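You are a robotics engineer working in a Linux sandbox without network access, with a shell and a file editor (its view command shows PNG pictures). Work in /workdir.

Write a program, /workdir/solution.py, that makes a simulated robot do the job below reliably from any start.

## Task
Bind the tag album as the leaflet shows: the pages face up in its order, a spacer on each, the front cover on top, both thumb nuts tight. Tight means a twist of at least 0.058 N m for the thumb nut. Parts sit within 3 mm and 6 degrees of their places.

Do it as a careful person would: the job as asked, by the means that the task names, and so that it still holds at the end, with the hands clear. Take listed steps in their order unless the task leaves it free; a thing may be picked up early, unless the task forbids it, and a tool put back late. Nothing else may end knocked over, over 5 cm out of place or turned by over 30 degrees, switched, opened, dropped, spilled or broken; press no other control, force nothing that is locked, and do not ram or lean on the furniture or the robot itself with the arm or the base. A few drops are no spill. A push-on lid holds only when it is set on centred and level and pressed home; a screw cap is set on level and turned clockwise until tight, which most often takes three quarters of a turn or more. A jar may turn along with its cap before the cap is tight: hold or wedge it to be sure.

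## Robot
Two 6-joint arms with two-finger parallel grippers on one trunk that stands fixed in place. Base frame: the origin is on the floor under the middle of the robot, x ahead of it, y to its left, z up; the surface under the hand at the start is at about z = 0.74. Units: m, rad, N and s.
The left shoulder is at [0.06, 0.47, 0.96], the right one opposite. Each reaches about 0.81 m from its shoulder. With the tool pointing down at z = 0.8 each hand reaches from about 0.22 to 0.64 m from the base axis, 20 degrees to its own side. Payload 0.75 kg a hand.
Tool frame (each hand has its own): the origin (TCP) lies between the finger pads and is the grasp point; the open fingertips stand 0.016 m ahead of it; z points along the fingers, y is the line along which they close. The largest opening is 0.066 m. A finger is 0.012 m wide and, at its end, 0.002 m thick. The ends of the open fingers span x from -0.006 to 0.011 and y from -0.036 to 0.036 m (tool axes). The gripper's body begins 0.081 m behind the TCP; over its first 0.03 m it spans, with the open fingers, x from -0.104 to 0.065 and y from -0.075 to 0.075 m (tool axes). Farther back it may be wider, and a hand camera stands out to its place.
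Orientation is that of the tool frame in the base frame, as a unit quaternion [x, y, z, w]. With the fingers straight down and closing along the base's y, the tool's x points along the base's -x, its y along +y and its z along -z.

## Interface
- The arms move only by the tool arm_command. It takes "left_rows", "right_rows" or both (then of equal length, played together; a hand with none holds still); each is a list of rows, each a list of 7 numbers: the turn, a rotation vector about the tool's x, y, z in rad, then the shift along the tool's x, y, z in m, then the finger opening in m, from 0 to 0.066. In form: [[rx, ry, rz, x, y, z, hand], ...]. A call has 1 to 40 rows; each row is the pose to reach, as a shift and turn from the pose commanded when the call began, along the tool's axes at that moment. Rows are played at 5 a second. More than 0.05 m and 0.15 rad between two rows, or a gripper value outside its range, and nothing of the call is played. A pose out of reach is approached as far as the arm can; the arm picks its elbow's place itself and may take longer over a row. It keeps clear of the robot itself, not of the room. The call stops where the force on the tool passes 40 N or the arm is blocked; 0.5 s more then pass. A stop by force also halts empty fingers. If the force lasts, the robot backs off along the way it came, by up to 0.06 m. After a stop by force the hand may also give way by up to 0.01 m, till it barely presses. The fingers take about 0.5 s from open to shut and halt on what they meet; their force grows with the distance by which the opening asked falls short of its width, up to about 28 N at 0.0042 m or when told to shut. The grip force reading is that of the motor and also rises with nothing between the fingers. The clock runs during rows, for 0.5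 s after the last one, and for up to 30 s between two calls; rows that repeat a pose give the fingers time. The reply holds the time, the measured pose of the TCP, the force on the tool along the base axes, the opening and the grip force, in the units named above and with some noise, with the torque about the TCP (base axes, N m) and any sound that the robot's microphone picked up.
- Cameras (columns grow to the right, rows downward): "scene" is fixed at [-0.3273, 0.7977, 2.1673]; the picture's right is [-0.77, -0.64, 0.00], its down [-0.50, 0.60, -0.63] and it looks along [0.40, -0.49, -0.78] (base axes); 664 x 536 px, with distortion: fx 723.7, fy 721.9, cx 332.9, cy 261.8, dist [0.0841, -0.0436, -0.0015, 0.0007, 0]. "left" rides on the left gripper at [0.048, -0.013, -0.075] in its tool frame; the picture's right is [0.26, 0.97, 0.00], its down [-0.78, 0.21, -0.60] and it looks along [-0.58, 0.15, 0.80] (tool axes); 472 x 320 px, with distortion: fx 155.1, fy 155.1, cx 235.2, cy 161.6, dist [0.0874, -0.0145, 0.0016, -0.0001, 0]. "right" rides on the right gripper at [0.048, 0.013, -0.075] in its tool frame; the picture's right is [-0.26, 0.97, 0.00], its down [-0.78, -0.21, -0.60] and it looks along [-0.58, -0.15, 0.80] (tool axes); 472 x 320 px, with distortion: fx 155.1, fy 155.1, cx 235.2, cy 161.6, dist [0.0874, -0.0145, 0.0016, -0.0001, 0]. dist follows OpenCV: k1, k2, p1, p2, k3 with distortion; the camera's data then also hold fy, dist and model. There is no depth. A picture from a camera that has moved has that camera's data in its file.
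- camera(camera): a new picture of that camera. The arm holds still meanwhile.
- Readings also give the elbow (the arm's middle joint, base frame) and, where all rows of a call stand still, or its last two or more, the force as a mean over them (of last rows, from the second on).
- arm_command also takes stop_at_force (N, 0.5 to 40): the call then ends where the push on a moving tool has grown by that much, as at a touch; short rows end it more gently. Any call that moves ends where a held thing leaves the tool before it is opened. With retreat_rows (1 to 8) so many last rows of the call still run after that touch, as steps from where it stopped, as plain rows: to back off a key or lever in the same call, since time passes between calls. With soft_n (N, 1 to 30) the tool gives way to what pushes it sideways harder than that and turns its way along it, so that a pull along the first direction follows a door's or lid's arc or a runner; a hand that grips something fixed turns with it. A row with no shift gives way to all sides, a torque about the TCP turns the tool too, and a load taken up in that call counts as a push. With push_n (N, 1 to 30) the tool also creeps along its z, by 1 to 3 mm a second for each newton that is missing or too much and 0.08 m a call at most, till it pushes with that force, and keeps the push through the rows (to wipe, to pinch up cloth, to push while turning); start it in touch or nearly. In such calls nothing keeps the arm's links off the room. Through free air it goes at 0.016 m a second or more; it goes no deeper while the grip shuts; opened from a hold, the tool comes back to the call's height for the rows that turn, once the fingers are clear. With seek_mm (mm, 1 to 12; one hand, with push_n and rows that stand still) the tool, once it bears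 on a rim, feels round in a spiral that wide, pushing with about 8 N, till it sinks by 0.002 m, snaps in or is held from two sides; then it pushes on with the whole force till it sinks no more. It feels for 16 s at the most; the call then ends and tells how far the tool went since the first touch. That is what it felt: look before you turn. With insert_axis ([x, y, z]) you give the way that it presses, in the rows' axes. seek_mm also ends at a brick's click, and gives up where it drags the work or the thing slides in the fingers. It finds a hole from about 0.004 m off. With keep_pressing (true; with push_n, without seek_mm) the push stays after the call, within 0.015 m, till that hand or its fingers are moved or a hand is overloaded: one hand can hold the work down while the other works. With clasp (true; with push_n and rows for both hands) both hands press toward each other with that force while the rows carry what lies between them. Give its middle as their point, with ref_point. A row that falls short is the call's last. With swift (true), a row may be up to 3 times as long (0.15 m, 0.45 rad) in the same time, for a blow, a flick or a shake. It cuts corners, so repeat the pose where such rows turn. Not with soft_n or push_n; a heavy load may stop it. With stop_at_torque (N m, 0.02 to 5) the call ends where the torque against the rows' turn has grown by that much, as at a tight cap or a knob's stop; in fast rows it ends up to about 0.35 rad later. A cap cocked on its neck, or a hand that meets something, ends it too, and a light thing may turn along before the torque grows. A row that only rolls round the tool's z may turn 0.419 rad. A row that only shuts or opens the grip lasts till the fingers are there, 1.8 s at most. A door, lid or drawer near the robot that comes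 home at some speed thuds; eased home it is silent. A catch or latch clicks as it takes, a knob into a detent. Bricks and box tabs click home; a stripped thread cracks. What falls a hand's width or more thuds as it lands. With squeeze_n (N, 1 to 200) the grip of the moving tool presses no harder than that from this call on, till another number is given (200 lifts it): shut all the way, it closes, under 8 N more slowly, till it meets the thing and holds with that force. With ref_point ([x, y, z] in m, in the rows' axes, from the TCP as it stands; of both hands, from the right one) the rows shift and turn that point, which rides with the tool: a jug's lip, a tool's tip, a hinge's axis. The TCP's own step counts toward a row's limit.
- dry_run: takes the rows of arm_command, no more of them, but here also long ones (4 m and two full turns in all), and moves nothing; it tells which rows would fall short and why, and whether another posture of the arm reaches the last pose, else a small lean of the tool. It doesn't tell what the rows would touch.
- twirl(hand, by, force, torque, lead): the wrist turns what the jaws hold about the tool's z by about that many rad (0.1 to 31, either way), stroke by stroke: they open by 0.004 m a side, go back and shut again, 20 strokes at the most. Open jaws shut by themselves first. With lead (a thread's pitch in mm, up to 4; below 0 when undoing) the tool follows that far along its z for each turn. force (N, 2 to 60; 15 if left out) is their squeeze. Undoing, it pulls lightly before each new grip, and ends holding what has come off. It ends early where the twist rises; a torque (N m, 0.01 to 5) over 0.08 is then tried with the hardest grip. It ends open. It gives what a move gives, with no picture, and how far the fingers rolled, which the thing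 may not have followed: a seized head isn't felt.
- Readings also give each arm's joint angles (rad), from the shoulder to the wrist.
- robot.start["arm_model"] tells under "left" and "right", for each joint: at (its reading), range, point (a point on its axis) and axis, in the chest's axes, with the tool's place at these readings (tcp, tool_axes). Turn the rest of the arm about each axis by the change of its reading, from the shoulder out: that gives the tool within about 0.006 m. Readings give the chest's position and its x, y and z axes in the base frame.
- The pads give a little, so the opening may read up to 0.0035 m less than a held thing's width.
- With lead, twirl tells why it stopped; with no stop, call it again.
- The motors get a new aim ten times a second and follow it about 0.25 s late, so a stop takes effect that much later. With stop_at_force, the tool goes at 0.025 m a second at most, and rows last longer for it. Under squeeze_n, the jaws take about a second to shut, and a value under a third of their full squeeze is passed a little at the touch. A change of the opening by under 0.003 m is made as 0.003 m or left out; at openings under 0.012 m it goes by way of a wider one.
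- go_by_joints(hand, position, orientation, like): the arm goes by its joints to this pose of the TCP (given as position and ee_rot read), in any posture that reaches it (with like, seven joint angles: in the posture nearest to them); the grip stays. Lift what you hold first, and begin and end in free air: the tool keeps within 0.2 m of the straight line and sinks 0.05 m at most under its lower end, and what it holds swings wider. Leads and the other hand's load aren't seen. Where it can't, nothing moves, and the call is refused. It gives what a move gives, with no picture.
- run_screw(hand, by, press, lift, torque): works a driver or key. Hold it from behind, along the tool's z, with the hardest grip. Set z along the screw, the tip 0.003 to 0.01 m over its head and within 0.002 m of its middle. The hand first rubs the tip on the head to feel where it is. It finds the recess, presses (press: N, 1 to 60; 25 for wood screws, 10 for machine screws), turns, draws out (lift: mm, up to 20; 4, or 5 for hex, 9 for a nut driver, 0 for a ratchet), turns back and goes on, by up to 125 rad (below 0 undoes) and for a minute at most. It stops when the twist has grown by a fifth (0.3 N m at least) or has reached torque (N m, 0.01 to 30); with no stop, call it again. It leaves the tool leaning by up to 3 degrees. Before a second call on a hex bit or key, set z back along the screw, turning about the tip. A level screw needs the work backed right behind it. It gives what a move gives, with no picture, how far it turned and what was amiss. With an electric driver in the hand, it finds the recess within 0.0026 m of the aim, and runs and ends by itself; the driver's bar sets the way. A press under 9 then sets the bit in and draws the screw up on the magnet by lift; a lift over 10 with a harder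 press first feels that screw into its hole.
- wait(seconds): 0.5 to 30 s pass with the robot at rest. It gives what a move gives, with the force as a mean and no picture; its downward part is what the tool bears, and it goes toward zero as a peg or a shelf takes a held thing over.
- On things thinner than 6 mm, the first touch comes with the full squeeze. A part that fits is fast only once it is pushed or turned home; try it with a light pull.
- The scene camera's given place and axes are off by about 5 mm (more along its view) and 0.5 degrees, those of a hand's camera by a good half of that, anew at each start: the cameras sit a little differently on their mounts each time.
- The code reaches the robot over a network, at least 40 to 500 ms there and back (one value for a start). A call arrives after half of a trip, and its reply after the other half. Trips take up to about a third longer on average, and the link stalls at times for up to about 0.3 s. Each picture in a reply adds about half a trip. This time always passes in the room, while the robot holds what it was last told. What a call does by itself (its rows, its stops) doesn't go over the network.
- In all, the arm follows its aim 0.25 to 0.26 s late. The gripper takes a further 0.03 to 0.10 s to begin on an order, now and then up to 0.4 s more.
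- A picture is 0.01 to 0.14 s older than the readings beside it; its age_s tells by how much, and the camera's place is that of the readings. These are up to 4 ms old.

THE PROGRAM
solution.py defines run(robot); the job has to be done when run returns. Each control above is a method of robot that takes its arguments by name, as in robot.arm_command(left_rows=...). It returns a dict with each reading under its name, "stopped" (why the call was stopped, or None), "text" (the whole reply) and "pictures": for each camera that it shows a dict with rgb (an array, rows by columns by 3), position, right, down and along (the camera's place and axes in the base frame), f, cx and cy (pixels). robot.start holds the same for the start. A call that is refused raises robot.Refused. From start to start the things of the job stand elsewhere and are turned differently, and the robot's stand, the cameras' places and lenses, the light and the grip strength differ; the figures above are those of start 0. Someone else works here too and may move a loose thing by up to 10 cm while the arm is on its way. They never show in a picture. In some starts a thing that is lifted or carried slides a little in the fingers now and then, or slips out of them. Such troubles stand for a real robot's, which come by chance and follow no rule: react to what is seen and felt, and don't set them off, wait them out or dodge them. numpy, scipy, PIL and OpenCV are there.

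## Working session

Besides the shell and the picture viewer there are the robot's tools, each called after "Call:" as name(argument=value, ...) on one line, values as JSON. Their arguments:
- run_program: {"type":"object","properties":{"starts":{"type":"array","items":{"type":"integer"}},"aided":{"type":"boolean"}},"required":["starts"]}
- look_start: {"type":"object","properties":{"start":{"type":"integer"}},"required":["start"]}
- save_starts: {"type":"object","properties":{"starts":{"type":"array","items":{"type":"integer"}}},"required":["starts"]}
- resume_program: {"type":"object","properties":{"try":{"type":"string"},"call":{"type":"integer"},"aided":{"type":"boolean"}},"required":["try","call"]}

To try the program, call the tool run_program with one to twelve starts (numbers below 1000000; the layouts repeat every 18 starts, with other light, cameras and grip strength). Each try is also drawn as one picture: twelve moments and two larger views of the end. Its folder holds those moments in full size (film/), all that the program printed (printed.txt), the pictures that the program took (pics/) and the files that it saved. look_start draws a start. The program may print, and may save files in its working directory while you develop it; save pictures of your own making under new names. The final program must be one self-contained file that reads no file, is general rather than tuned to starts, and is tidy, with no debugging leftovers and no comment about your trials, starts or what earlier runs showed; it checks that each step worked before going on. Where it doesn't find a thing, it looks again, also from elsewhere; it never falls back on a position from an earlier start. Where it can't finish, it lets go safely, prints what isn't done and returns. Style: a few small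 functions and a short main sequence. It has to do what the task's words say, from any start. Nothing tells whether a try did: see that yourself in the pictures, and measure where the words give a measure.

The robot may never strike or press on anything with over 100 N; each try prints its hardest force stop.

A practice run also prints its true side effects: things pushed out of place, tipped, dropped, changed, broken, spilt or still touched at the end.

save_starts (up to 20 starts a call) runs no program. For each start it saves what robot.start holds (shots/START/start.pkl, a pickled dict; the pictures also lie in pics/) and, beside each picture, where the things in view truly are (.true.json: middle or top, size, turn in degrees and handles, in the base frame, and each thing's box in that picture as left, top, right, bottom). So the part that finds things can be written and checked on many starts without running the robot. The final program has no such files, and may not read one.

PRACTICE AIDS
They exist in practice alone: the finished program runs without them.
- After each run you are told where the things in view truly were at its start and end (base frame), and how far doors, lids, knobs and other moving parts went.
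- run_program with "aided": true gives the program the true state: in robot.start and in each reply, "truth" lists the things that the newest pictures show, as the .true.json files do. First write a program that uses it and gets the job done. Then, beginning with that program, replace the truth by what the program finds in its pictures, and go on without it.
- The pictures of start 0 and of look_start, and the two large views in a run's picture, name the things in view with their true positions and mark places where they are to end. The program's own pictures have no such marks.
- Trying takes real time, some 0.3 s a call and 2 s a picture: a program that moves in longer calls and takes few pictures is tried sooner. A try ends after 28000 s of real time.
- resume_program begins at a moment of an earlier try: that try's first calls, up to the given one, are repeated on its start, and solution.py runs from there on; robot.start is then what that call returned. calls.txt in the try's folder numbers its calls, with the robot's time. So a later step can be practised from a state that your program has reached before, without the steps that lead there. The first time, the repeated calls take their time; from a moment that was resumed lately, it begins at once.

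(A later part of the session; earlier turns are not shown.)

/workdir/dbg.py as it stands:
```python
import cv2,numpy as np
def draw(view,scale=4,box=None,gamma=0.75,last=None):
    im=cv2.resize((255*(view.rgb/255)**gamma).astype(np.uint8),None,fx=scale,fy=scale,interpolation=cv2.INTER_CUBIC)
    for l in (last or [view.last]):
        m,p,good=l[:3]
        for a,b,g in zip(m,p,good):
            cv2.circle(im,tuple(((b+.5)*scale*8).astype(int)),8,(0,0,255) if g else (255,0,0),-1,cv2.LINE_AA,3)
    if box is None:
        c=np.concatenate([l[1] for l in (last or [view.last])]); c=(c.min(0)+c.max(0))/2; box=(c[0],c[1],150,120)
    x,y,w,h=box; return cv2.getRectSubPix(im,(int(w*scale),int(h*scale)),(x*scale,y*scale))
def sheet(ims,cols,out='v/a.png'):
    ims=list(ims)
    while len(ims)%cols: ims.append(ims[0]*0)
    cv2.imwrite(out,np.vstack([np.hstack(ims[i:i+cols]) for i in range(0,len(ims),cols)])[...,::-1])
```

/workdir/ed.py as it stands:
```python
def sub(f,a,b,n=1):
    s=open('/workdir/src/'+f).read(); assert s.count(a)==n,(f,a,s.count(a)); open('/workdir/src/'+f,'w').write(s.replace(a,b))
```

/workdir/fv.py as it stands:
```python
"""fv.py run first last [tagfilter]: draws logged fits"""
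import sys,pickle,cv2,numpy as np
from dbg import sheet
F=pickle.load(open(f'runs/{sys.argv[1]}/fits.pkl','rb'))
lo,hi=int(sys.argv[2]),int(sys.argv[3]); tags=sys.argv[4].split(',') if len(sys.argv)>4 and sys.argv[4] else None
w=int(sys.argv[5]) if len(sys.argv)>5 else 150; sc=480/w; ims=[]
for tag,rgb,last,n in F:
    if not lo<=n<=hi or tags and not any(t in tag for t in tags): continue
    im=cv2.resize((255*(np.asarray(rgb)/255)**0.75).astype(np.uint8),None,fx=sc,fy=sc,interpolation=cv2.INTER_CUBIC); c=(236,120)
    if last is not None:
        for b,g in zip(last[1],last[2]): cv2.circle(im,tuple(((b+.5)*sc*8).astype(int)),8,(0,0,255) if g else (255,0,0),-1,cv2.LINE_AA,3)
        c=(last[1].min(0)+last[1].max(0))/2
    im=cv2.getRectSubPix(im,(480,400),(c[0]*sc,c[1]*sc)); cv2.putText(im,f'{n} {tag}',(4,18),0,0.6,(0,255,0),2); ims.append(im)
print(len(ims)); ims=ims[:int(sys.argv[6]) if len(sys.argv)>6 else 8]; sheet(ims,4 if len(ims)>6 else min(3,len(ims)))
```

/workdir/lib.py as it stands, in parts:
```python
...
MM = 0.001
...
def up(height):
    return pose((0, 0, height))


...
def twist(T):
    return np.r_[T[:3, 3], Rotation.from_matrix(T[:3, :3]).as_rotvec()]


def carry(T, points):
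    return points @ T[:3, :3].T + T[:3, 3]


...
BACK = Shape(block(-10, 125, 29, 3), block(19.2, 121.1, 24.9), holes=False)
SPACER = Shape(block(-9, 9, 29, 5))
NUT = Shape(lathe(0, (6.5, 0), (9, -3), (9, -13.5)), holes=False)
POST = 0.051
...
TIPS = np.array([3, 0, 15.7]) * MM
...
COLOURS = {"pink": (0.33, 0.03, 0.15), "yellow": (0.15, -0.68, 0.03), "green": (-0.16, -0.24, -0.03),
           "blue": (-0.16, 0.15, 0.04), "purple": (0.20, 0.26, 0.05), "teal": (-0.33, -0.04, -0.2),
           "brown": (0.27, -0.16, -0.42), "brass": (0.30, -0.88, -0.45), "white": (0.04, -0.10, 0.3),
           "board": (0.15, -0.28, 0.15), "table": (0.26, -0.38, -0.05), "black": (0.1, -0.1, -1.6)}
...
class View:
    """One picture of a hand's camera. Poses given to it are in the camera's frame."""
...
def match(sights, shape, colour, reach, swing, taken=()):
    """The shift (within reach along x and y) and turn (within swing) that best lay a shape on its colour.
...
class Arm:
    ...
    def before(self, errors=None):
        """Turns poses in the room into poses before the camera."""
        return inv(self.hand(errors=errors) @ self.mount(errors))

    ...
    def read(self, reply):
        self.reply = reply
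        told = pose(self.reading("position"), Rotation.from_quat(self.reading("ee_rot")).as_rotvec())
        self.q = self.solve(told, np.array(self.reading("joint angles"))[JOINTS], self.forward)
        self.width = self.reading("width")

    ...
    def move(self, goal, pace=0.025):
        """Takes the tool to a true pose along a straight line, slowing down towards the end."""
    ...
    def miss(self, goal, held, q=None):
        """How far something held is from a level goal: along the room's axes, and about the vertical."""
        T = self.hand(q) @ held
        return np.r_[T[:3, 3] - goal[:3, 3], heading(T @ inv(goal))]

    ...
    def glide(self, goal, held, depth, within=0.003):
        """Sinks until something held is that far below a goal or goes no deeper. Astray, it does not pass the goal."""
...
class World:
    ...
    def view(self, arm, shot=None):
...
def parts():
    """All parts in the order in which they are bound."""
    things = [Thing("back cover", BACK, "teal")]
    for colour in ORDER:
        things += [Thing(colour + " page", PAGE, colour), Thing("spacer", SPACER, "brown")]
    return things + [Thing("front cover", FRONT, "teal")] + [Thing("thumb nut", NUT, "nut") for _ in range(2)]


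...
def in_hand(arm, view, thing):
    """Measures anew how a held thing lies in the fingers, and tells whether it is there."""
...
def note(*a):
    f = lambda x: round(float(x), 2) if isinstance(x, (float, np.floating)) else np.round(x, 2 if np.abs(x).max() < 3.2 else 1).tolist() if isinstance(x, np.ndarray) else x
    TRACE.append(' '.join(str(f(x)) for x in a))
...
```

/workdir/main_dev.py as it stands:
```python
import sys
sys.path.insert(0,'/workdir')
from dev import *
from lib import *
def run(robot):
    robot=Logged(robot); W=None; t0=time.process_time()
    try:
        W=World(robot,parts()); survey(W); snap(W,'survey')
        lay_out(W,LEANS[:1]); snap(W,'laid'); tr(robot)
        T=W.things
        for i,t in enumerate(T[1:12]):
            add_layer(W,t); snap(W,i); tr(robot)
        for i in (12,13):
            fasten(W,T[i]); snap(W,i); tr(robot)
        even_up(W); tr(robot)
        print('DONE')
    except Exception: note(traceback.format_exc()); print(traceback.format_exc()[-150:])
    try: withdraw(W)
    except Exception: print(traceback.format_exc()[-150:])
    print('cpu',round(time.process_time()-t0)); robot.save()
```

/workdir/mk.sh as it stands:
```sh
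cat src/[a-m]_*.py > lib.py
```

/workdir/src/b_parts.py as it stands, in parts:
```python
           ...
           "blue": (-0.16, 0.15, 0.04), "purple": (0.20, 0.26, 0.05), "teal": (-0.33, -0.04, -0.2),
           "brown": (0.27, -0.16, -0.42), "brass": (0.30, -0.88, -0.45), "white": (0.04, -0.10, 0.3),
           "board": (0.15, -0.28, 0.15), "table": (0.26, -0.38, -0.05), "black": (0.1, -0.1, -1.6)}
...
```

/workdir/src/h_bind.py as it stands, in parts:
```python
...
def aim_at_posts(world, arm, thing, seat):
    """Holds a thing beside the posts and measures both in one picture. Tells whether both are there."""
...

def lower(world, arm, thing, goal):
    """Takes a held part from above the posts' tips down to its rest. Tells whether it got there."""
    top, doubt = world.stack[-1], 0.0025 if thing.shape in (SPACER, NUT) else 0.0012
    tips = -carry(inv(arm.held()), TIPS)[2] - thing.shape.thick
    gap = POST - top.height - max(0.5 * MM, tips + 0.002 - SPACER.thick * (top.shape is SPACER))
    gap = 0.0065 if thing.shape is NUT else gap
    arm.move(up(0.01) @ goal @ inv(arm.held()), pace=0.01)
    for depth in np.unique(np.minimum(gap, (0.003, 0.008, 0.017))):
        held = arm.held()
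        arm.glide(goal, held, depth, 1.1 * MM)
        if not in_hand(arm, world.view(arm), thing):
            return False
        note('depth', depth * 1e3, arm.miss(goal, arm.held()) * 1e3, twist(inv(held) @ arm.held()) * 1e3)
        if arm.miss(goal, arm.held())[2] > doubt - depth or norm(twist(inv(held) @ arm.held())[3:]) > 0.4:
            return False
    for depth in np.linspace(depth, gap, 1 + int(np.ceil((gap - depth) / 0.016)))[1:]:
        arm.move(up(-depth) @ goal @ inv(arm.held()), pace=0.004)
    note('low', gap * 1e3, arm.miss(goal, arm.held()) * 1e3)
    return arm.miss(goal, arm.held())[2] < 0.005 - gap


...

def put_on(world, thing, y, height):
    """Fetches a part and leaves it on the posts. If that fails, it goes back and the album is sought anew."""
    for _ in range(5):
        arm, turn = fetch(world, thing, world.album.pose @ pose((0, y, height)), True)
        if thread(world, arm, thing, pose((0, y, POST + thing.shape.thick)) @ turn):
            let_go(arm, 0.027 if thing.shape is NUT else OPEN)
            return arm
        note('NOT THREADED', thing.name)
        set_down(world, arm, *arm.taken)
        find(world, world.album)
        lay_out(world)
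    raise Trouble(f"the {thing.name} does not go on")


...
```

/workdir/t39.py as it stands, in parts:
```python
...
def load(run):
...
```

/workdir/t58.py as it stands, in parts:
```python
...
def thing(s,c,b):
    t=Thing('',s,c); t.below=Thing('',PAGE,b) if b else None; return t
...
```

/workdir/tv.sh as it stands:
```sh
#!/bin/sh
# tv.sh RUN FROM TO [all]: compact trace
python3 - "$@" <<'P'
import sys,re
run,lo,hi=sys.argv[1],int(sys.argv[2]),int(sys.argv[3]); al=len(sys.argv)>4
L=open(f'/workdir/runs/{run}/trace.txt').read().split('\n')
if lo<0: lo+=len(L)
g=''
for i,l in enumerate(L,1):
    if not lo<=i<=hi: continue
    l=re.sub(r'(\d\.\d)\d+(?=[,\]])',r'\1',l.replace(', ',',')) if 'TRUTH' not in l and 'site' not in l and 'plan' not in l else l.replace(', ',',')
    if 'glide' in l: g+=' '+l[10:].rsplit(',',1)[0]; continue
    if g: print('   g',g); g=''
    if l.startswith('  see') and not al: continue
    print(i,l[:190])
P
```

View /workdir/v/a.png

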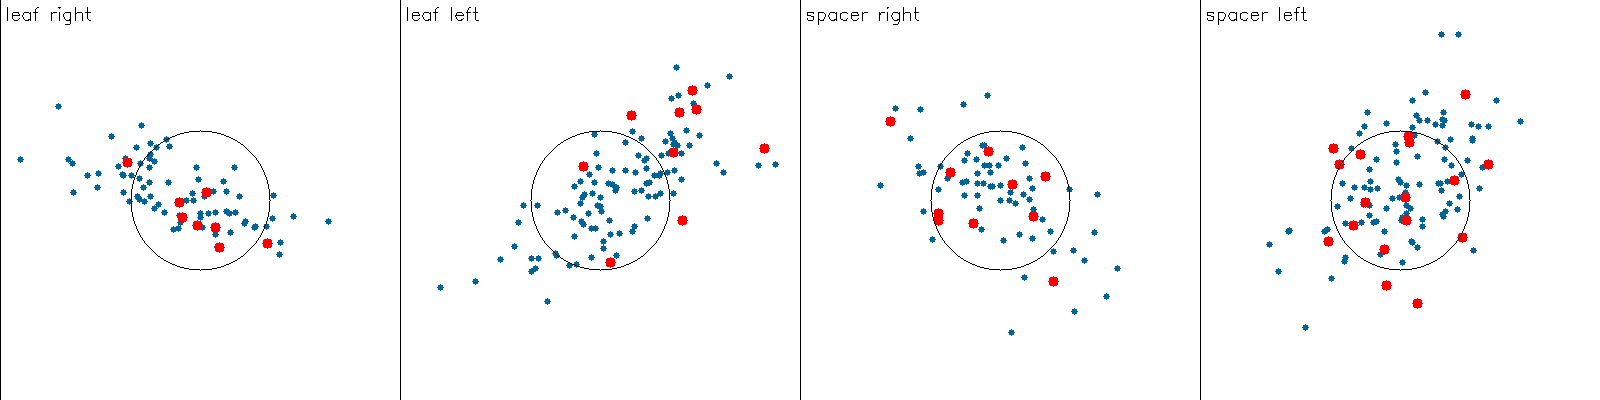

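```bash
cd /workdir; ./tv.sh 047_start229 368 530 | cut -c1-170; python3 fv.py 047_start229 380 500 held 170 12 2>&1 | tail -1
```

```text
369 album moved True [-0.4,0.6,-0.0,-0.0,-0.0,1.3]
   g  -0.8,0.5,9.5 -0.4,-1.2,6.9 0.9,-1.6,6.6 1.0,-1.0,3.4 0.9,0.4,4.2 0.1,0.2,1.2 -0.1,0.5,-0.3 -0.6,0.3,-3.4
378 in hand spacer 0.9 [-0.9,-0.0,2.3,7.4,-222.5,-4.9]
379 depth 3.0 [-0.8,-0.3,-1.1,-3.3] [-0.5,-0.0,2.2,7.0,-195.6,0.5]
   g  -0.8,-0.3,-1.1 0.5,-1.6,-2.9 -0.3,0.1,-6.8 0.8,-0.3,-9.2
384 in hand spacer 0.88 [-0.4,-0.7,0.3,3.5,-46.7,-5.1]
385 depth 8.0 [1.5,0.1,-11.2,1.1] [0.1,-0.7,-2.1,-4.3,175.8,-0.4]
   g  1.5,0.1,-11.2 0.9,0.7,-13.8 0.4,0.8,-15.1 -0.3,0.7,-19.0
390 in hand spacer 0.84 [-1.4,-0.8,7.2,2.0,-195.3,-3.1]
391 depth 17.0 [-0.3,-0.3,-12.1,2.1] [-0.8,-0.1,7.0,-1.1,-148.6,2.3]
392 in hand spacer 0.88 [-0.4,-0.2,0.3,-2.1,-41.3,-4.0]
395 album moved True [-1.0,0.3,0.0,-0.0,0.1,14.6]
   g  1.0,0.8,10.0 -0.1,-0.1,7.2 0.5,-0.6,4.6 0.2,-0.8,3.4 0.8,-1.1,1.3 -0.2,-0.1,1.7 -0.7,-1.2,-1.3 -0.4,-0.0,-4.1
404 in hand spacer 0.84 [-0.3,-0.4,-0.1,-2.1,-28.3,-5.1]
405 depth 3.0 [-0.4,-0.1,-4.3,-3.2] [0.1,-0.2,-0.4,-0.1,13.0,-1.1]
   g  -0.4,-0.1,-4.3 -0.2,0.1,-6.2 1.2,-1.0,-7.4 -0.2,0.8,-10.9
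410 in hand spacer 0.84 [-0.1,0.7,-0.1,6.5,24.7,-5.6]
411 depth 8.0 [-1.3,1.1,-11.0,3.9] [0.2,1.1,-0.1,8.5,53.0,-0.6]
   g  -1.3,1.1,-11.0 -0.6,0.5,-12.7 0.3,-2.3,-12.1 0.5,-2.0,-12.2 0.6,-2.0,-12.2
417 in hand spacer 0.85 [-1.1,0.1,4.2,2.7,-181.7,-9.0]
418 depth 17.0 [1.1,-2.9,-7.8,0.3] [-1.1,-0.6,4.3,-3.2,-206.4,-2.7]
419 in hand spacer 0.9 [0.1,-0.3,-0.3,6.6,55.6,-3.8]
422 album moved True [0.2,-0.3,0.0,-0.1,0.0,18.5]
   g  -0.3,1.5,6.6 0.7,-0.7,6.2 -0.3,-0.8,2.9 0.8,-1.2,1.4 -0.3,0.7,-0.0 1.2,-0.5,-1.0 0.3,-0.2,-2.8 -0.4,-0.1,-5.4
431 in hand spacer 0.85 [-0.2,0.2,-0.3,6.0,3.7,-4.6]
432 depth 3.0 [-0.8,-0.3,-5.2,3.5] [-0.2,0.5,0.1,-0.5,-51.8,-0.7]
   g  -0.8,-0.3,-5.2 -1.2,0.5,-8.3
435 in hand spacer 0.86 [-0.1,0.1,-0.1,6.3,16.1,-5.5]
436 depth 8.0 [-1.1,0.6,-8.1,2.3] [0.0,-0.1,0.2,0.3,12.3,-1.0]
   g  -1.1,0.6,-8.1 -0.9,0.3,-10.3 -0.6,-0.1,-13.8 0.7,-0.5,-16.5 -0.8,0.8,-20.1
442 in hand spacer 0.83 [-0.5,0.1,2.9,0.5,-1.5,-6.6]
443 depth 17.0 [-0.8,0.3,-17.2,-3.2] [-0.4,0.0,3.0,-5.7,-17.6,-1.0]
444 low 25.26 [-0.5,-1.3,-20.2,1.7]
445 in hand spacer 0.93 [-0.3,-0.2,-0.0,-2.7,-36.5,-4.9]
448 album moved True [0.0,1.0,0.0,-0.1,0.0,-0.2]
   g  -0.1,1.1,10.8 -0.4,0.5,7.5 -0.2,0.2,4.9 -0.1,-0.3,2.2 0.8,-1.6,1.7 1.1,-1.2,3.7 0.1,-0.6,4.2 0.4,0.2,0.1 0.6,0.0,-1.9 0.7,0.3,-4.2
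459 in hand spacer 0.86 [-0.5,-0.5,0.2,6.3,-59.5,-7.0]
460 depth 3.0 [1.0,0.2,-3.9,0.1] [-0.1,-0.4,0.3,9.1,-23.0,-2.3]
   g  1.0,0.2,-3.9 0.4,0.4,-6.3 0.0,0.5,-9.5
464 in hand spacer 0.87 [-0.3,0.2,0.1,6.4,-14.4,-5.7]
465 depth 8.0 [-0.8,0.8,-9.7,1.9] [0.2,0.8,-0.2,-0.0,45.1,1.2]
   g  -0.8,0.8,-9.7 -0.8,-0.0,-11.9 -0.4,-0.3,-12.6 -0.9,0.7,-18.0
470 in hand spacer 0.81 [-0.7,-0.2,4.4,1.9,-21.1,-7.5]
471 depth 17.0 [-0.5,0.4,-13.6,-2.4] [-0.4,-0.4,4.4,-4.5,-6.7,-1.7]
472 in hand spacer 0.88 [-0.4,-0.1,0.2,2.3,-32.2,-5.2]
475 album moved True [-1.3,0.1,0.0,-0.0,-0.0,-0.2]
   g  0.4,0.4,10.5 1.1,-2.2,10.2 0.2,-0.5,7.2 1.0,-1.1,5.6 0.0,0.5,1.5 0.7,0.0,0.2 0.3,0.3,-1.5 0.3,-0.1,-2.8 -0.8,0.8,-7.7
485 in hand spacer 0.89 [0.0,0.2,-0.5,2.1,46.4,-5.8]
486 depth 3.0 [-1.2,1.2,-8.4,-2.6] [0.4,0.3,-0.7,-0.5,78.6,-0.7]
   g  -1.2,1.2,-8.4
488 in hand spacer 0.91 [0.0,0.3,-0.6,3.1,44.8,-4.9]
489 depth 8.0 [-1.2,1.2,-8.4,-1.7] [-0.0,0.0,-0.0,1.0,-1.6,0.9]
   g  -1.2,1.2,-8.4 -0.7,-0.7,-9.4 -0.7,-0.5,-11.2 -0.0,0.1,-14.6 -0.5,-0.8,-16.5 -0.6,0.5,-20.0
496 in hand spacer 0.84 [-0.7,0.4,5.4,-5.8,7.2,-5.8]
497 depth 17.0 [-0.7,-0.0,-14.0,-3.1] [-1.0,0.1,5.9,-8.9,-37.6,-1.1]
498 in hand spacer 0.89 [-0.4,0.0,0.5,2.7,-27.7,-5.0]
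501 album moved True [1.1,1.1,0.0,-0.1,0.0,-7.0]
   g  -0.3,-0.8,12.9 0.7,-1.7,12.0 -0.0,0.4,7.5 1.1,-0.5,6.0 -0.7,0.0,2.5 -0.6,-0.3,0.7 0.0,-0.7,-0.2 0.6,-1.4,-2.6 0.0,-0.3,-5.4
511 in hand spacer 0.83 [-0.2,0.1,-0.1,9.6,-5.7,-6.0]
512 depth 3.0 [-0.0,-0.2,-6.0,3.9] [0.1,0.0,-0.6,6.9,22.0,-1.1]
   g  -0.0,-0.2,-6.0 -0.1,0.7,-8.3
515 in hand spacer 0.89 [-0.0,0.3,-0.5,3.7,33.3,-5.5]
516 depth 8.0 [-0.3,0.9,-8.7,2.6] [0.2,0.2,-0.4,-6.0,38.9,0.3]
   g  -0.3,0.9,-8.7 0.3,0.6,-11.1 0.5,0.7,-13.4 -0.1,0.2,-16.3 0.2,-0.5,-18.1
522 in hand spacer 0.82 [0.1,0.5,1.1,8.2,142.6,-8.2]
523 depth 17.0 [-0.0,-0.3,-16.5,-2.4] [0.1,0.2,1.6,4.3,109.3,-2.8]
524 low 24.38 [-0.7,-1.1,-23.9,-3.2]
527 SNAP 7 log 507 clock None
528    TRUTH [(' cover',[0.308,0.038,0.767],85.0,0),('m page',[0.308,0.037,0.747],85.0,0),('spacer',[0.303,-0.019,0.748],-94.0,0),('m page',[0.307,0.038,0.754],86.0,0),('
529 plan purple page left 0.06 [0.0,0.0,0.0] False
19
```

View /workdir/v/a.png

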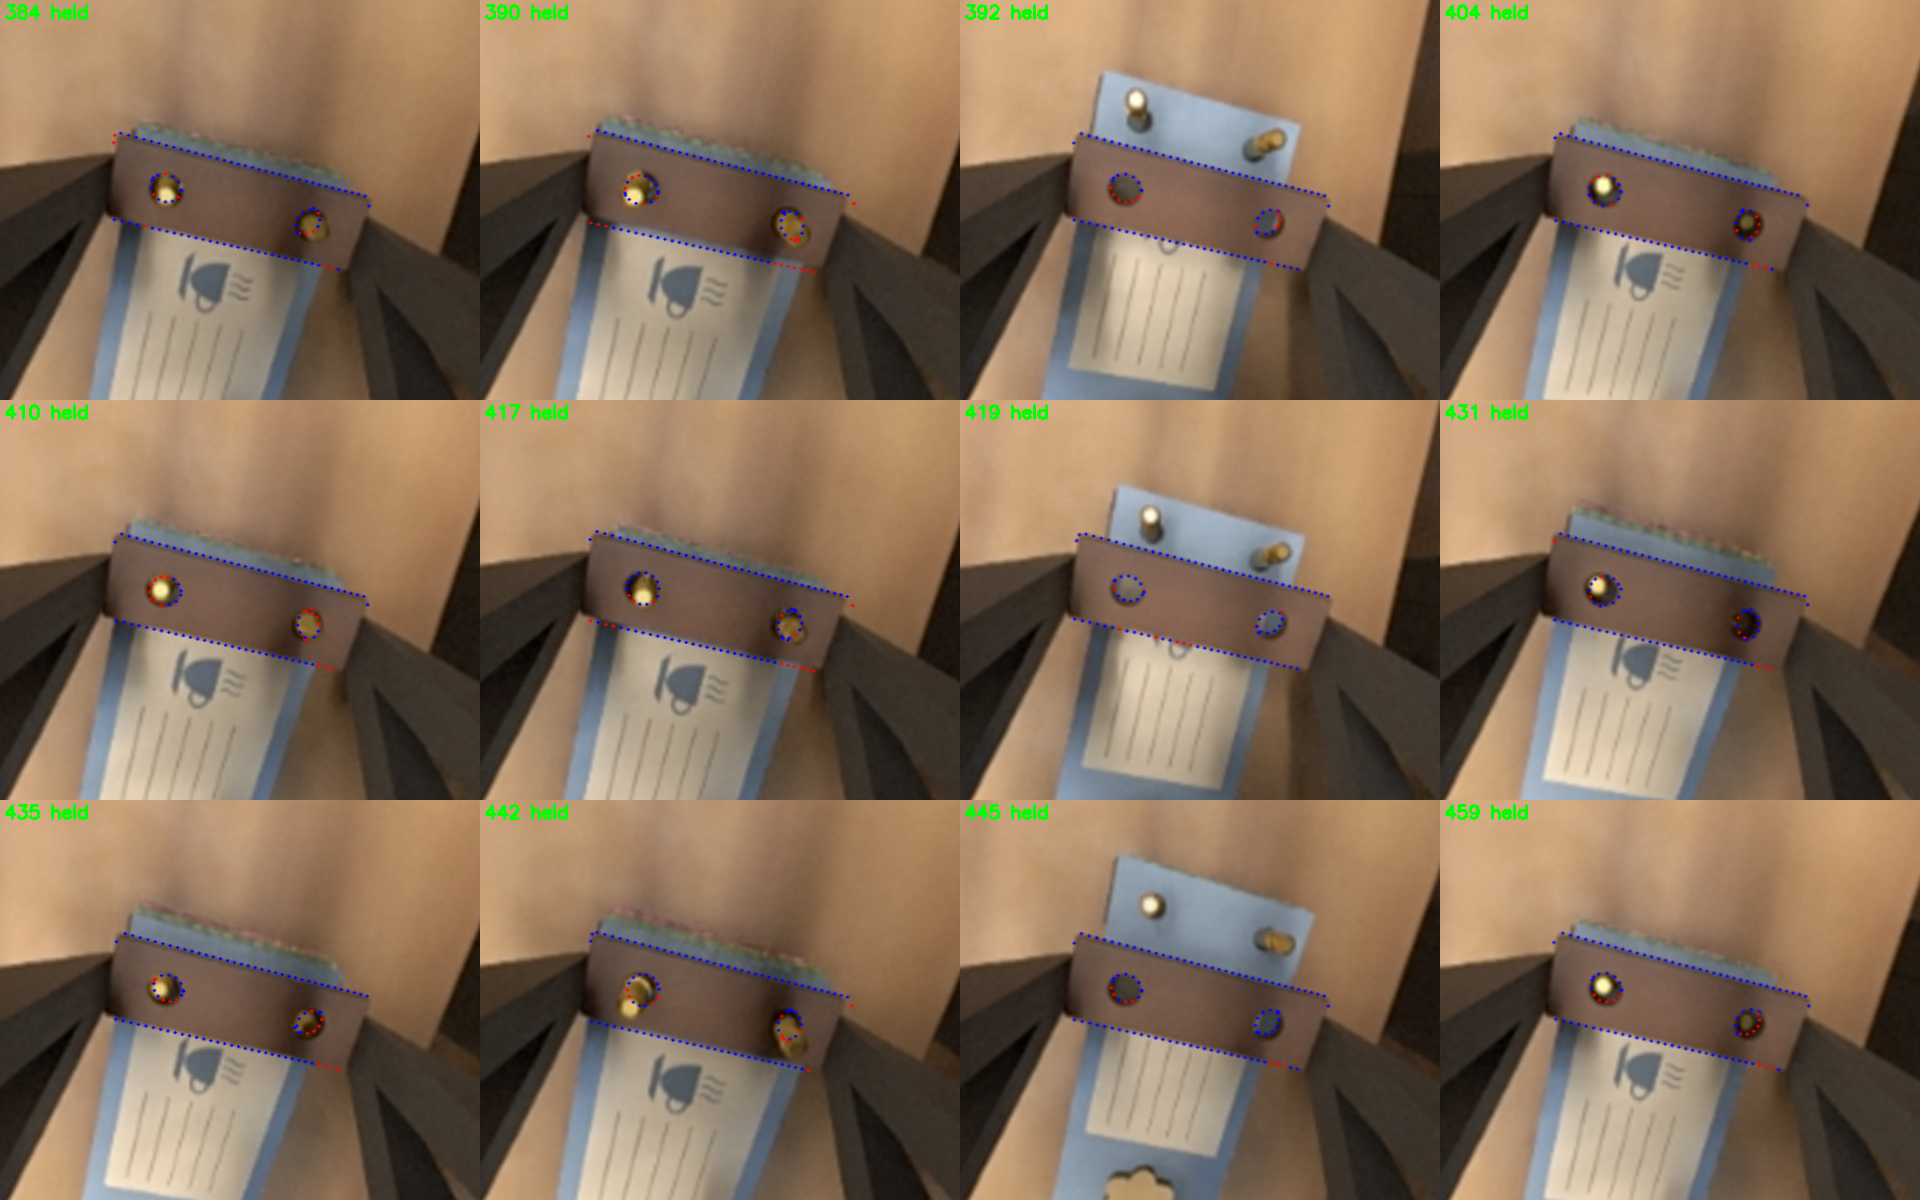

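```bash
cd /workdir; grep -l "left the tool" runs/*/trace.txt | while read f; do echo $f; grep -n -B3 "left the tool" $f | grep -v glide | cut -c1-140; done | tail -50
```

```text
714-   PROBE [('bac', [0.289, 0.053, 0.767], 60.0), ('fro', [0.288, 0.053, 0.782], 60.0), ('thu', [0.275, -0.005, 0.79], 50.0)]
715-stroke 1 [-0.8, 2.06, 0.7] 16.8
716:STOPPED 800 stopped in row 10 (right hand): the held thing left the tool; the commanded pose is now the measured one
runs/035_start5/trace.txt
744-proof [-0.11, 0.08, 0.06] 16.9
745-proof [-0.05, 0.06, 0.04] 16.9
746-stroke 27 [-0.81, 0.11, 1.2] 16.7
747:STOPPED 816 stopped in row 13 (right hand): the held thing left the tool; the commanded pose is now the measured one
runs/035_start6/trace.txt
763-proof [-0.1, -0.01, 0.07] 15.4
764-proof [0.09, 0.05, 0.11] 15.4
765-stroke 32 [0.58, -0.02, -1.12] 15.9
766:STOPPED 860 stopped in row 5 (left hand): the held thing left the tool; the commanded pose is now the measured one
runs/035_start8/trace.txt
77-  see pink page [1.0, 0.8] 0.93 [0.33, -0.29, 0.01, -0.33, -0.58, -1.79]
78-take pink page left [1.0, -1.6, 2.5, 12.1, 5.8, -0.8]
79-width 57.5
80:STOPPED 107 stopped in row 11 (left hand): the held thing left the tool; the commanded pose is now the measured one
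runs/035_start9/trace.txt
61-  see pink page [1.0, 0.74] 0.94 [0.01, -0.17, 0.19, -0.91, -0.4, -0.81]
62-take pink page left [0.5, -0.5, 0.8, -3.6, -7.8, -3.4]
63-width 57.4
64:STOPPED 92 stopped in row 8 (left hand): the held thing left the tool; the commanded pose is now the measured one
runs/036_start13/trace.txt
1-STOPPED 3 stopped in row 4 (right hand): the torque grew by the amount asked; the commanded pose is now the measured one
2:STOPPED 33 stopped in row 7 (right hand): the held thing left the tool; the commanded pose is now the measured one
runs/040_start13/trace.txt
13-  see top [0.55, 0.69] 0.76 [0.4, -0.2, 0.9, -8.8, 11.3, -6.2]
14-  see posts [0.55, 0.69] 0.69 [0.2, -0.2, 0.0, 0.0, -0.0, -3.5]
15:STOPPED 17 stopped in row 13 (right hand): the held thing left the tool; the commanded pose is now the measured one
runs/041_start13/trace.txt
5-STOPPED 16 stopped in row 4 (right hand): the torque grew by the amount asked; the commanded pose is now the measured one
6-STOPPED 18 stopped in row 4 (right hand): the torque grew by the amount asked; the commanded pose is now the measured one
7-STOPPED 20 stopped in row 4 (right hand): the torque grew by the amount asked; the commanded pose is now the measured one
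8:STOPPED 27 stopped in row 5 (right hand): the held thing left the tool; the commanded pose is now the measured one
runs/043_start12/trace.txt
566-  see purple page [1.0, 0.91] 0.94 [0.1, -0.21, 0.09, -1.55, 0.99, 0.46]
567-take purple page left [-0.09, -0.78, 1.37, 2.35, -0.74, -0.26]
568-width 57.5
569:STOPPED 591 stopped in row 8 (left hand): the held thing left the tool; the commanded pose is now the measured one
runs/046_start217/trace.txt
295-take green page left [0.7, -0.3, 0.4, 3.4, 4.2, -1.6]
296-width 57.3
297-in hand green page 0.94 [-0.2, 0.4, 0.4, -10.3, 1.7, -1.7]
298:STOPPED 306 stopped in row 11 (left hand): the held thing left the tool; the commanded pose is now the measured one
runs/047_start225/trace.txt
608-take front cover right [-0.1, -1.3, 1.4, 23.1, -1.1, 3.0]
609-width 57.3
610-in hand front cover 0.98 [0.0, -0.5, 0.1, -1.0, -0.7, 3.3]
611:STOPPED 611 stopped in row 10 (right hand): the held thing left the tool; the commanded pose is now the measured one
```

```bash
cd /workdir; python3 - <<'EOF'
s=open('src/h_bind.py').read()
a=s.index('def lower(world'); b=s.index('def put_on(')
s=s[:a]+'''def sunk(world, arm, thing, goal, depth):
    """Sinks a held part that far over the posts. Tells whether a picture then shows it there."""
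    held, doubt = arm.held(), 0.0025 if thing.shape in (SPACER, NUT) else 0.0012
    arm.glide(goal, held, depth, 1.1 * MM)
    if not in_hand(arm, world.view(arm), thing):
        return False
    note('depth', depth * 1e3, arm.miss(goal, arm.held()) * 1e3, twist(inv(held) @ arm.held()) * 1e3)
    return arm.miss(goal, arm.held())[2] < doubt - depth and norm(twist(inv(held) @ arm.held())[3:]) < 0.4


def slid(arm, goal, gap):
    """Slides a held part down the rest of the posts. Tells whether it got there."""
    start = min(gap, -arm.miss(goal, arm.held())[2])
    for depth in np.linspace(start, gap, 1 + int(np.ceil((gap - start) / 0.016)))[1:]:
        arm.move(up(-depth) @ goal @ inv(arm.held()), pace=0.004)
    note('low', gap * 1e3, arm.miss(goal, arm.held()) * 1e3)
    return arm.miss(goal, arm.held())[2] < 0.005 - gap


def lower(world, arm, thing, goal):
    """Takes a held part from above the posts' tips to its rest. One that catches bends the grip and is eased back."""
    top, unbent = world.stack[-1], arm.load
    tips = -carry(inv(arm.held()), TIPS)[2] - thing.shape.thick
    gap = POST - top.height - max(0.5 * MM, tips + 0.002 - SPACER.thick * (top.shape is SPACER))
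    gap = 0.0065 if thing.shape is NUT else gap

    def hover(height):
        arm.load = unbent
        arm.move(up(height) @ goal @ inv(arm.held()), pace=0.004)

    arm.move(up(0.01) @ goal @ inv(arm.held()), pace=0.01)
    if all(sunk(world, arm, thing, goal, min(gap, depth)) for depth in (0.003, 0.008)):
        for _ in range(4):
            if gap < 0.008 or sunk(world, arm, thing, goal, min(gap, 0.017)) and slid(arm, goal, gap):
                return True
            note('EASE BACK')
            hover(-0.005)
            if not in_hand(arm, world.view(arm), thing):
                break
    note('PULL OUT')
    hover(0.014)
    return False


def thread(world, arm, thing, seat):
    """Puts a held part over the posts and lowers it. Tells whether it is on them."""
    for _ in range(8):
        if not aim_at_posts(world, arm, thing, seat):
            return False
        if lower(world, arm, thing, world.album.pose @ seat):
            return True
    return False


'''+s[b:]
open('src/h_bind.py','w').write(s)
EOF
cat ev2.sh; sed -i 's/NOT THREADED|/NOT THREADED|EASE BACK|PULL OUT|/' ev2.sh; sh mk.sh; python3 t39.py 047_start219 047_start225 047_start240 046_start231 046_start226 046_start223 2>&1 | cut -c1-200 | tail
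```

```text
#!/bin/sh
for d in runs/$1_*; do echo -n "${d#runs/}: "; grep -nE "NOT|find|set down [fpstygb][^a]|STOPPED" $d/trace.txt | grep -v torque | sed 's/stopped in row//; s/thumb //' | cut -c1-60 | tr '\n' '|' | cut -c1-${2:-600}; echo; done | grep -v '^$'
047_start219 ba0.83/1 pi0.92/3 sp0.67/1 ye0.87/3 sp0.65/1 gr0.84/1 sp0.63/1 bl0.94/3 sp0.63/2 pu0.92/1 sp0.59/2 fr1.08/2 th0.68/3 th0.61/3 [[0, 2, 0, -1, 4, -2], [-1, -1, -3, -1, -1, 0]] 23
047_start225 ba0.88/4 pi0.82/5 sp0.69/5 ye0.85/2 sp0.60/5 gr0.85/6 sp0.59/3 bl0.92/1 sp0.59/5 pu0.91/6 sp0.59/3 fr1.10/3 th0.71/4 th0.51/3 [[-2, -4, -5, -3, 4, -3], [0, -2, 2, -4, 4, 2]] 22
047_start240 ba0.73/9 pi0.75/10 sp0.66/8 ye0.85/10 sp0.66/10 gr0.88/7 sp0.57/10 bl0.86/11 sp0.57/11 pu0.91/9 sp0.49/12 fr1.09/12 th0.70/12 th0.67/12 [[2, 0, -7, -4, 1, 0], [-2, 1, 0, 0, 1, 5]] 21
046_start231 ba0.59/2 pi0.86/4 sp0.61/3 ye0.78/2 sp0.59/4 gr0.81/3 sp0.59/5 bl0.83/1 sp0.41/2 pu0.96/3 sp0.38/2 fr1.02/1 th0.56/2 th0.53/2 [[0, 0, -6, 1, 4, -4], [-1, -3, 2, -6, -1, -1]] 26
046_start226 ba0.79/8 pi0.41/8 sp0.66/6 ye0.78/10 sp0.62/7 gr0.86/7 sp0.58/9 bl0.81/10 sp0.51/7 pu0.89/7 sp0.49/9 fr1.11/10 th0.64/10 th0.53/11 [[-2, 0, 6, -5, 1, -4], [1, -3, 0, -1, 3, 0]] 28
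046_start223 ba0.69/4 pi0.84/1 sp0.70/3 ye0.88/7 sp0.66/2 gr0.87/2 sp0.63/5 bl0.90/7 sp0.59/6 pu0.91/1 sp0.58/2 fr1.14/6 th0.66/7 th0.60/7 [[-2, 3, 2, -3, 2, -8], [2, -3, 2, -1, -4, 3]] 26
```

```bash
cd /workdir; cat > t64.py <<'EOF'
"""survey scores for several brown prototypes, on views fixed after learning"""
import sys,pickle,numpy as np,glob,os
import lib; from lib import *; from t39 import load
if not os.path.exists('sv.pkl'):
    out=[]
    for d in sorted(glob.glob('runs/04[67]_*')):
        W,S,TT=load(d[5:]); sn=pickle.load(open(d+'/snap_survey.pkl','rb'))
        for a,x in zip(W.arms,sn['arms']): a.errors=x['errors']
        V=[]
        for arm,reply,shot in S:
            arm.read(reply); v=W.view(arm,shot); V.append((shot,v.screens,arm.before()))
        out.append((d[9:],V,[p for p,_,_ in sn['things']]))
    pickle.dump(out,open('sv.pkl','wb'))
D=pickle.load(open('sv.pkl','rb')); T=parts()
for proto in eval(sys.argv[1]):
    lib.COLOURS.update(proto); R=[]
    for name,V,P in D:
        views=[]
        for shot,sc,B in V: v=View(shot); v.screens=sc; views.append((v,B))
        R.append([match([(v,B@p) for v,B in views],t.shape,'loose nut' if t.shape is NUT else t.colour,0.008,0.05)[1] if p is not None else np.nan for t,p in zip(T,P)])
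    R=np.array(R); print(proto,'min',np.nanmin(R,0).round(2).tolist(),'\n   spacers pct',np.nanpercentile(R[:,2:11:2],[0,3,10,50]).round(2),[D[i][0] for i in np.nanargmin(R,0)[[0,1,8,10]]])
EOF
python3 t64.py "[{'brown':(0.30,-0.20,-0.48)},{'brown':(0.27,-0.16,-0.42)},{'brown':(0.29,-0.17,-0.46)},{'brown':(0.30,-0.15,-0.52)}]" 2>&1 | tail
```

```text
{'brown': (0.3, -0.2, -0.48)} min [0.68, 0.44, 0.67, 0.82, 0.65, 0.83, 0.6, 0.6, 0.61, 0.8, 0.55, 0.69, 0.64, 0.46] 
   spacers pct [0.55 0.59 0.61 0.67] ['start233', 'start226', 'start226', 'start226']
{'brown': (0.27, -0.16, -0.42)} min [0.68, 0.42, 0.65, 0.82, 0.64, 0.83, 0.54, 0.6, 0.53, 0.8, 0.5, 0.68, 0.64, 0.46] 
   spacers pct [0.5  0.52 0.56 0.65] ['start233', 'start226', 'start229', 'start220']
{'brown': (0.29, -0.17, -0.46)} min [0.68, 0.43, 0.67, 0.82, 0.66, 0.83, 0.57, 0.6, 0.58, 0.8, 0.54, 0.69, 0.64, 0.46] 
   spacers pct [0.54 0.55 0.6  0.67] ['start233', 'start226', 'start226', 'start226']
{'brown': (0.3, -0.15, -0.52)} min [0.68, 0.43, 0.67, 0.82, 0.64, 0.83, 0.55, 0.6, 0.55, 0.8, 0.51, 0.69, 0.64, 0.46] 
   spacers pct [0.51 0.53 0.59 0.69] ['start233', 'start226', 'start226', 'start226']
```

```bash
cd /workdir; python3 - <<'EOF'
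from ed import sub
sub('b_parts.py','"brown": (0.27, -0.16, -0.42)','"brown": (0.29, -0.18, -0.46)')
EOF
cat > ev2.sh <<'EOF'
#!/bin/sh
for d in runs/$1_*; do echo -n "${d#runs/}: "; grep -nE "NOT|EASE|PULL|find|set down [fpstygb][^a]|STOPPED|None$" $d/trace.txt | grep -vE "torque|SNAP|see " | sed 's/stopped in row//; s/thumb //' | cut -c1-60 | tr '\n' '|' | cut -c1-${2:-600}; echo; done | grep -v '^$'
EOF
sh mk.sh; python3 t58.py | tail -4; python3 t39.py 046_start231 046_start226 2>&1 | cut -c1-200 | tail; cp main_dev.py solution.py
```

```text
true leaf 189 / 189
missing spacer 0 / 69
true spacer 61 / 61
missing leaf 4 / 97
046_start231 ba0.59/2 pi0.86/4 sp0.61/4 ye0.78/2 sp0.61/5 gr0.81/3 sp0.61/4 bl0.83/1 sp0.41/2 pu0.97/3 sp0.40/2 fr1.02/1 th0.56/2 th0.53/2 [[0, 0, -6, 1, 4, -4], [-1, -3, 2, -6, -1, -1]] 27
046_start226 ba0.79/9 pi0.42/8 sp0.66/7 ye0.78/11 sp0.63/8 gr0.86/7 sp0.59/10 bl0.81/11 sp0.55/8 pu0.89/7 sp0.49/9 fr1.11/11 th0.64/11 th0.53/12 [[-2, 0, 6, -5, 1, -4], [1, -3, 0, -1, 3, 0]] 27
```

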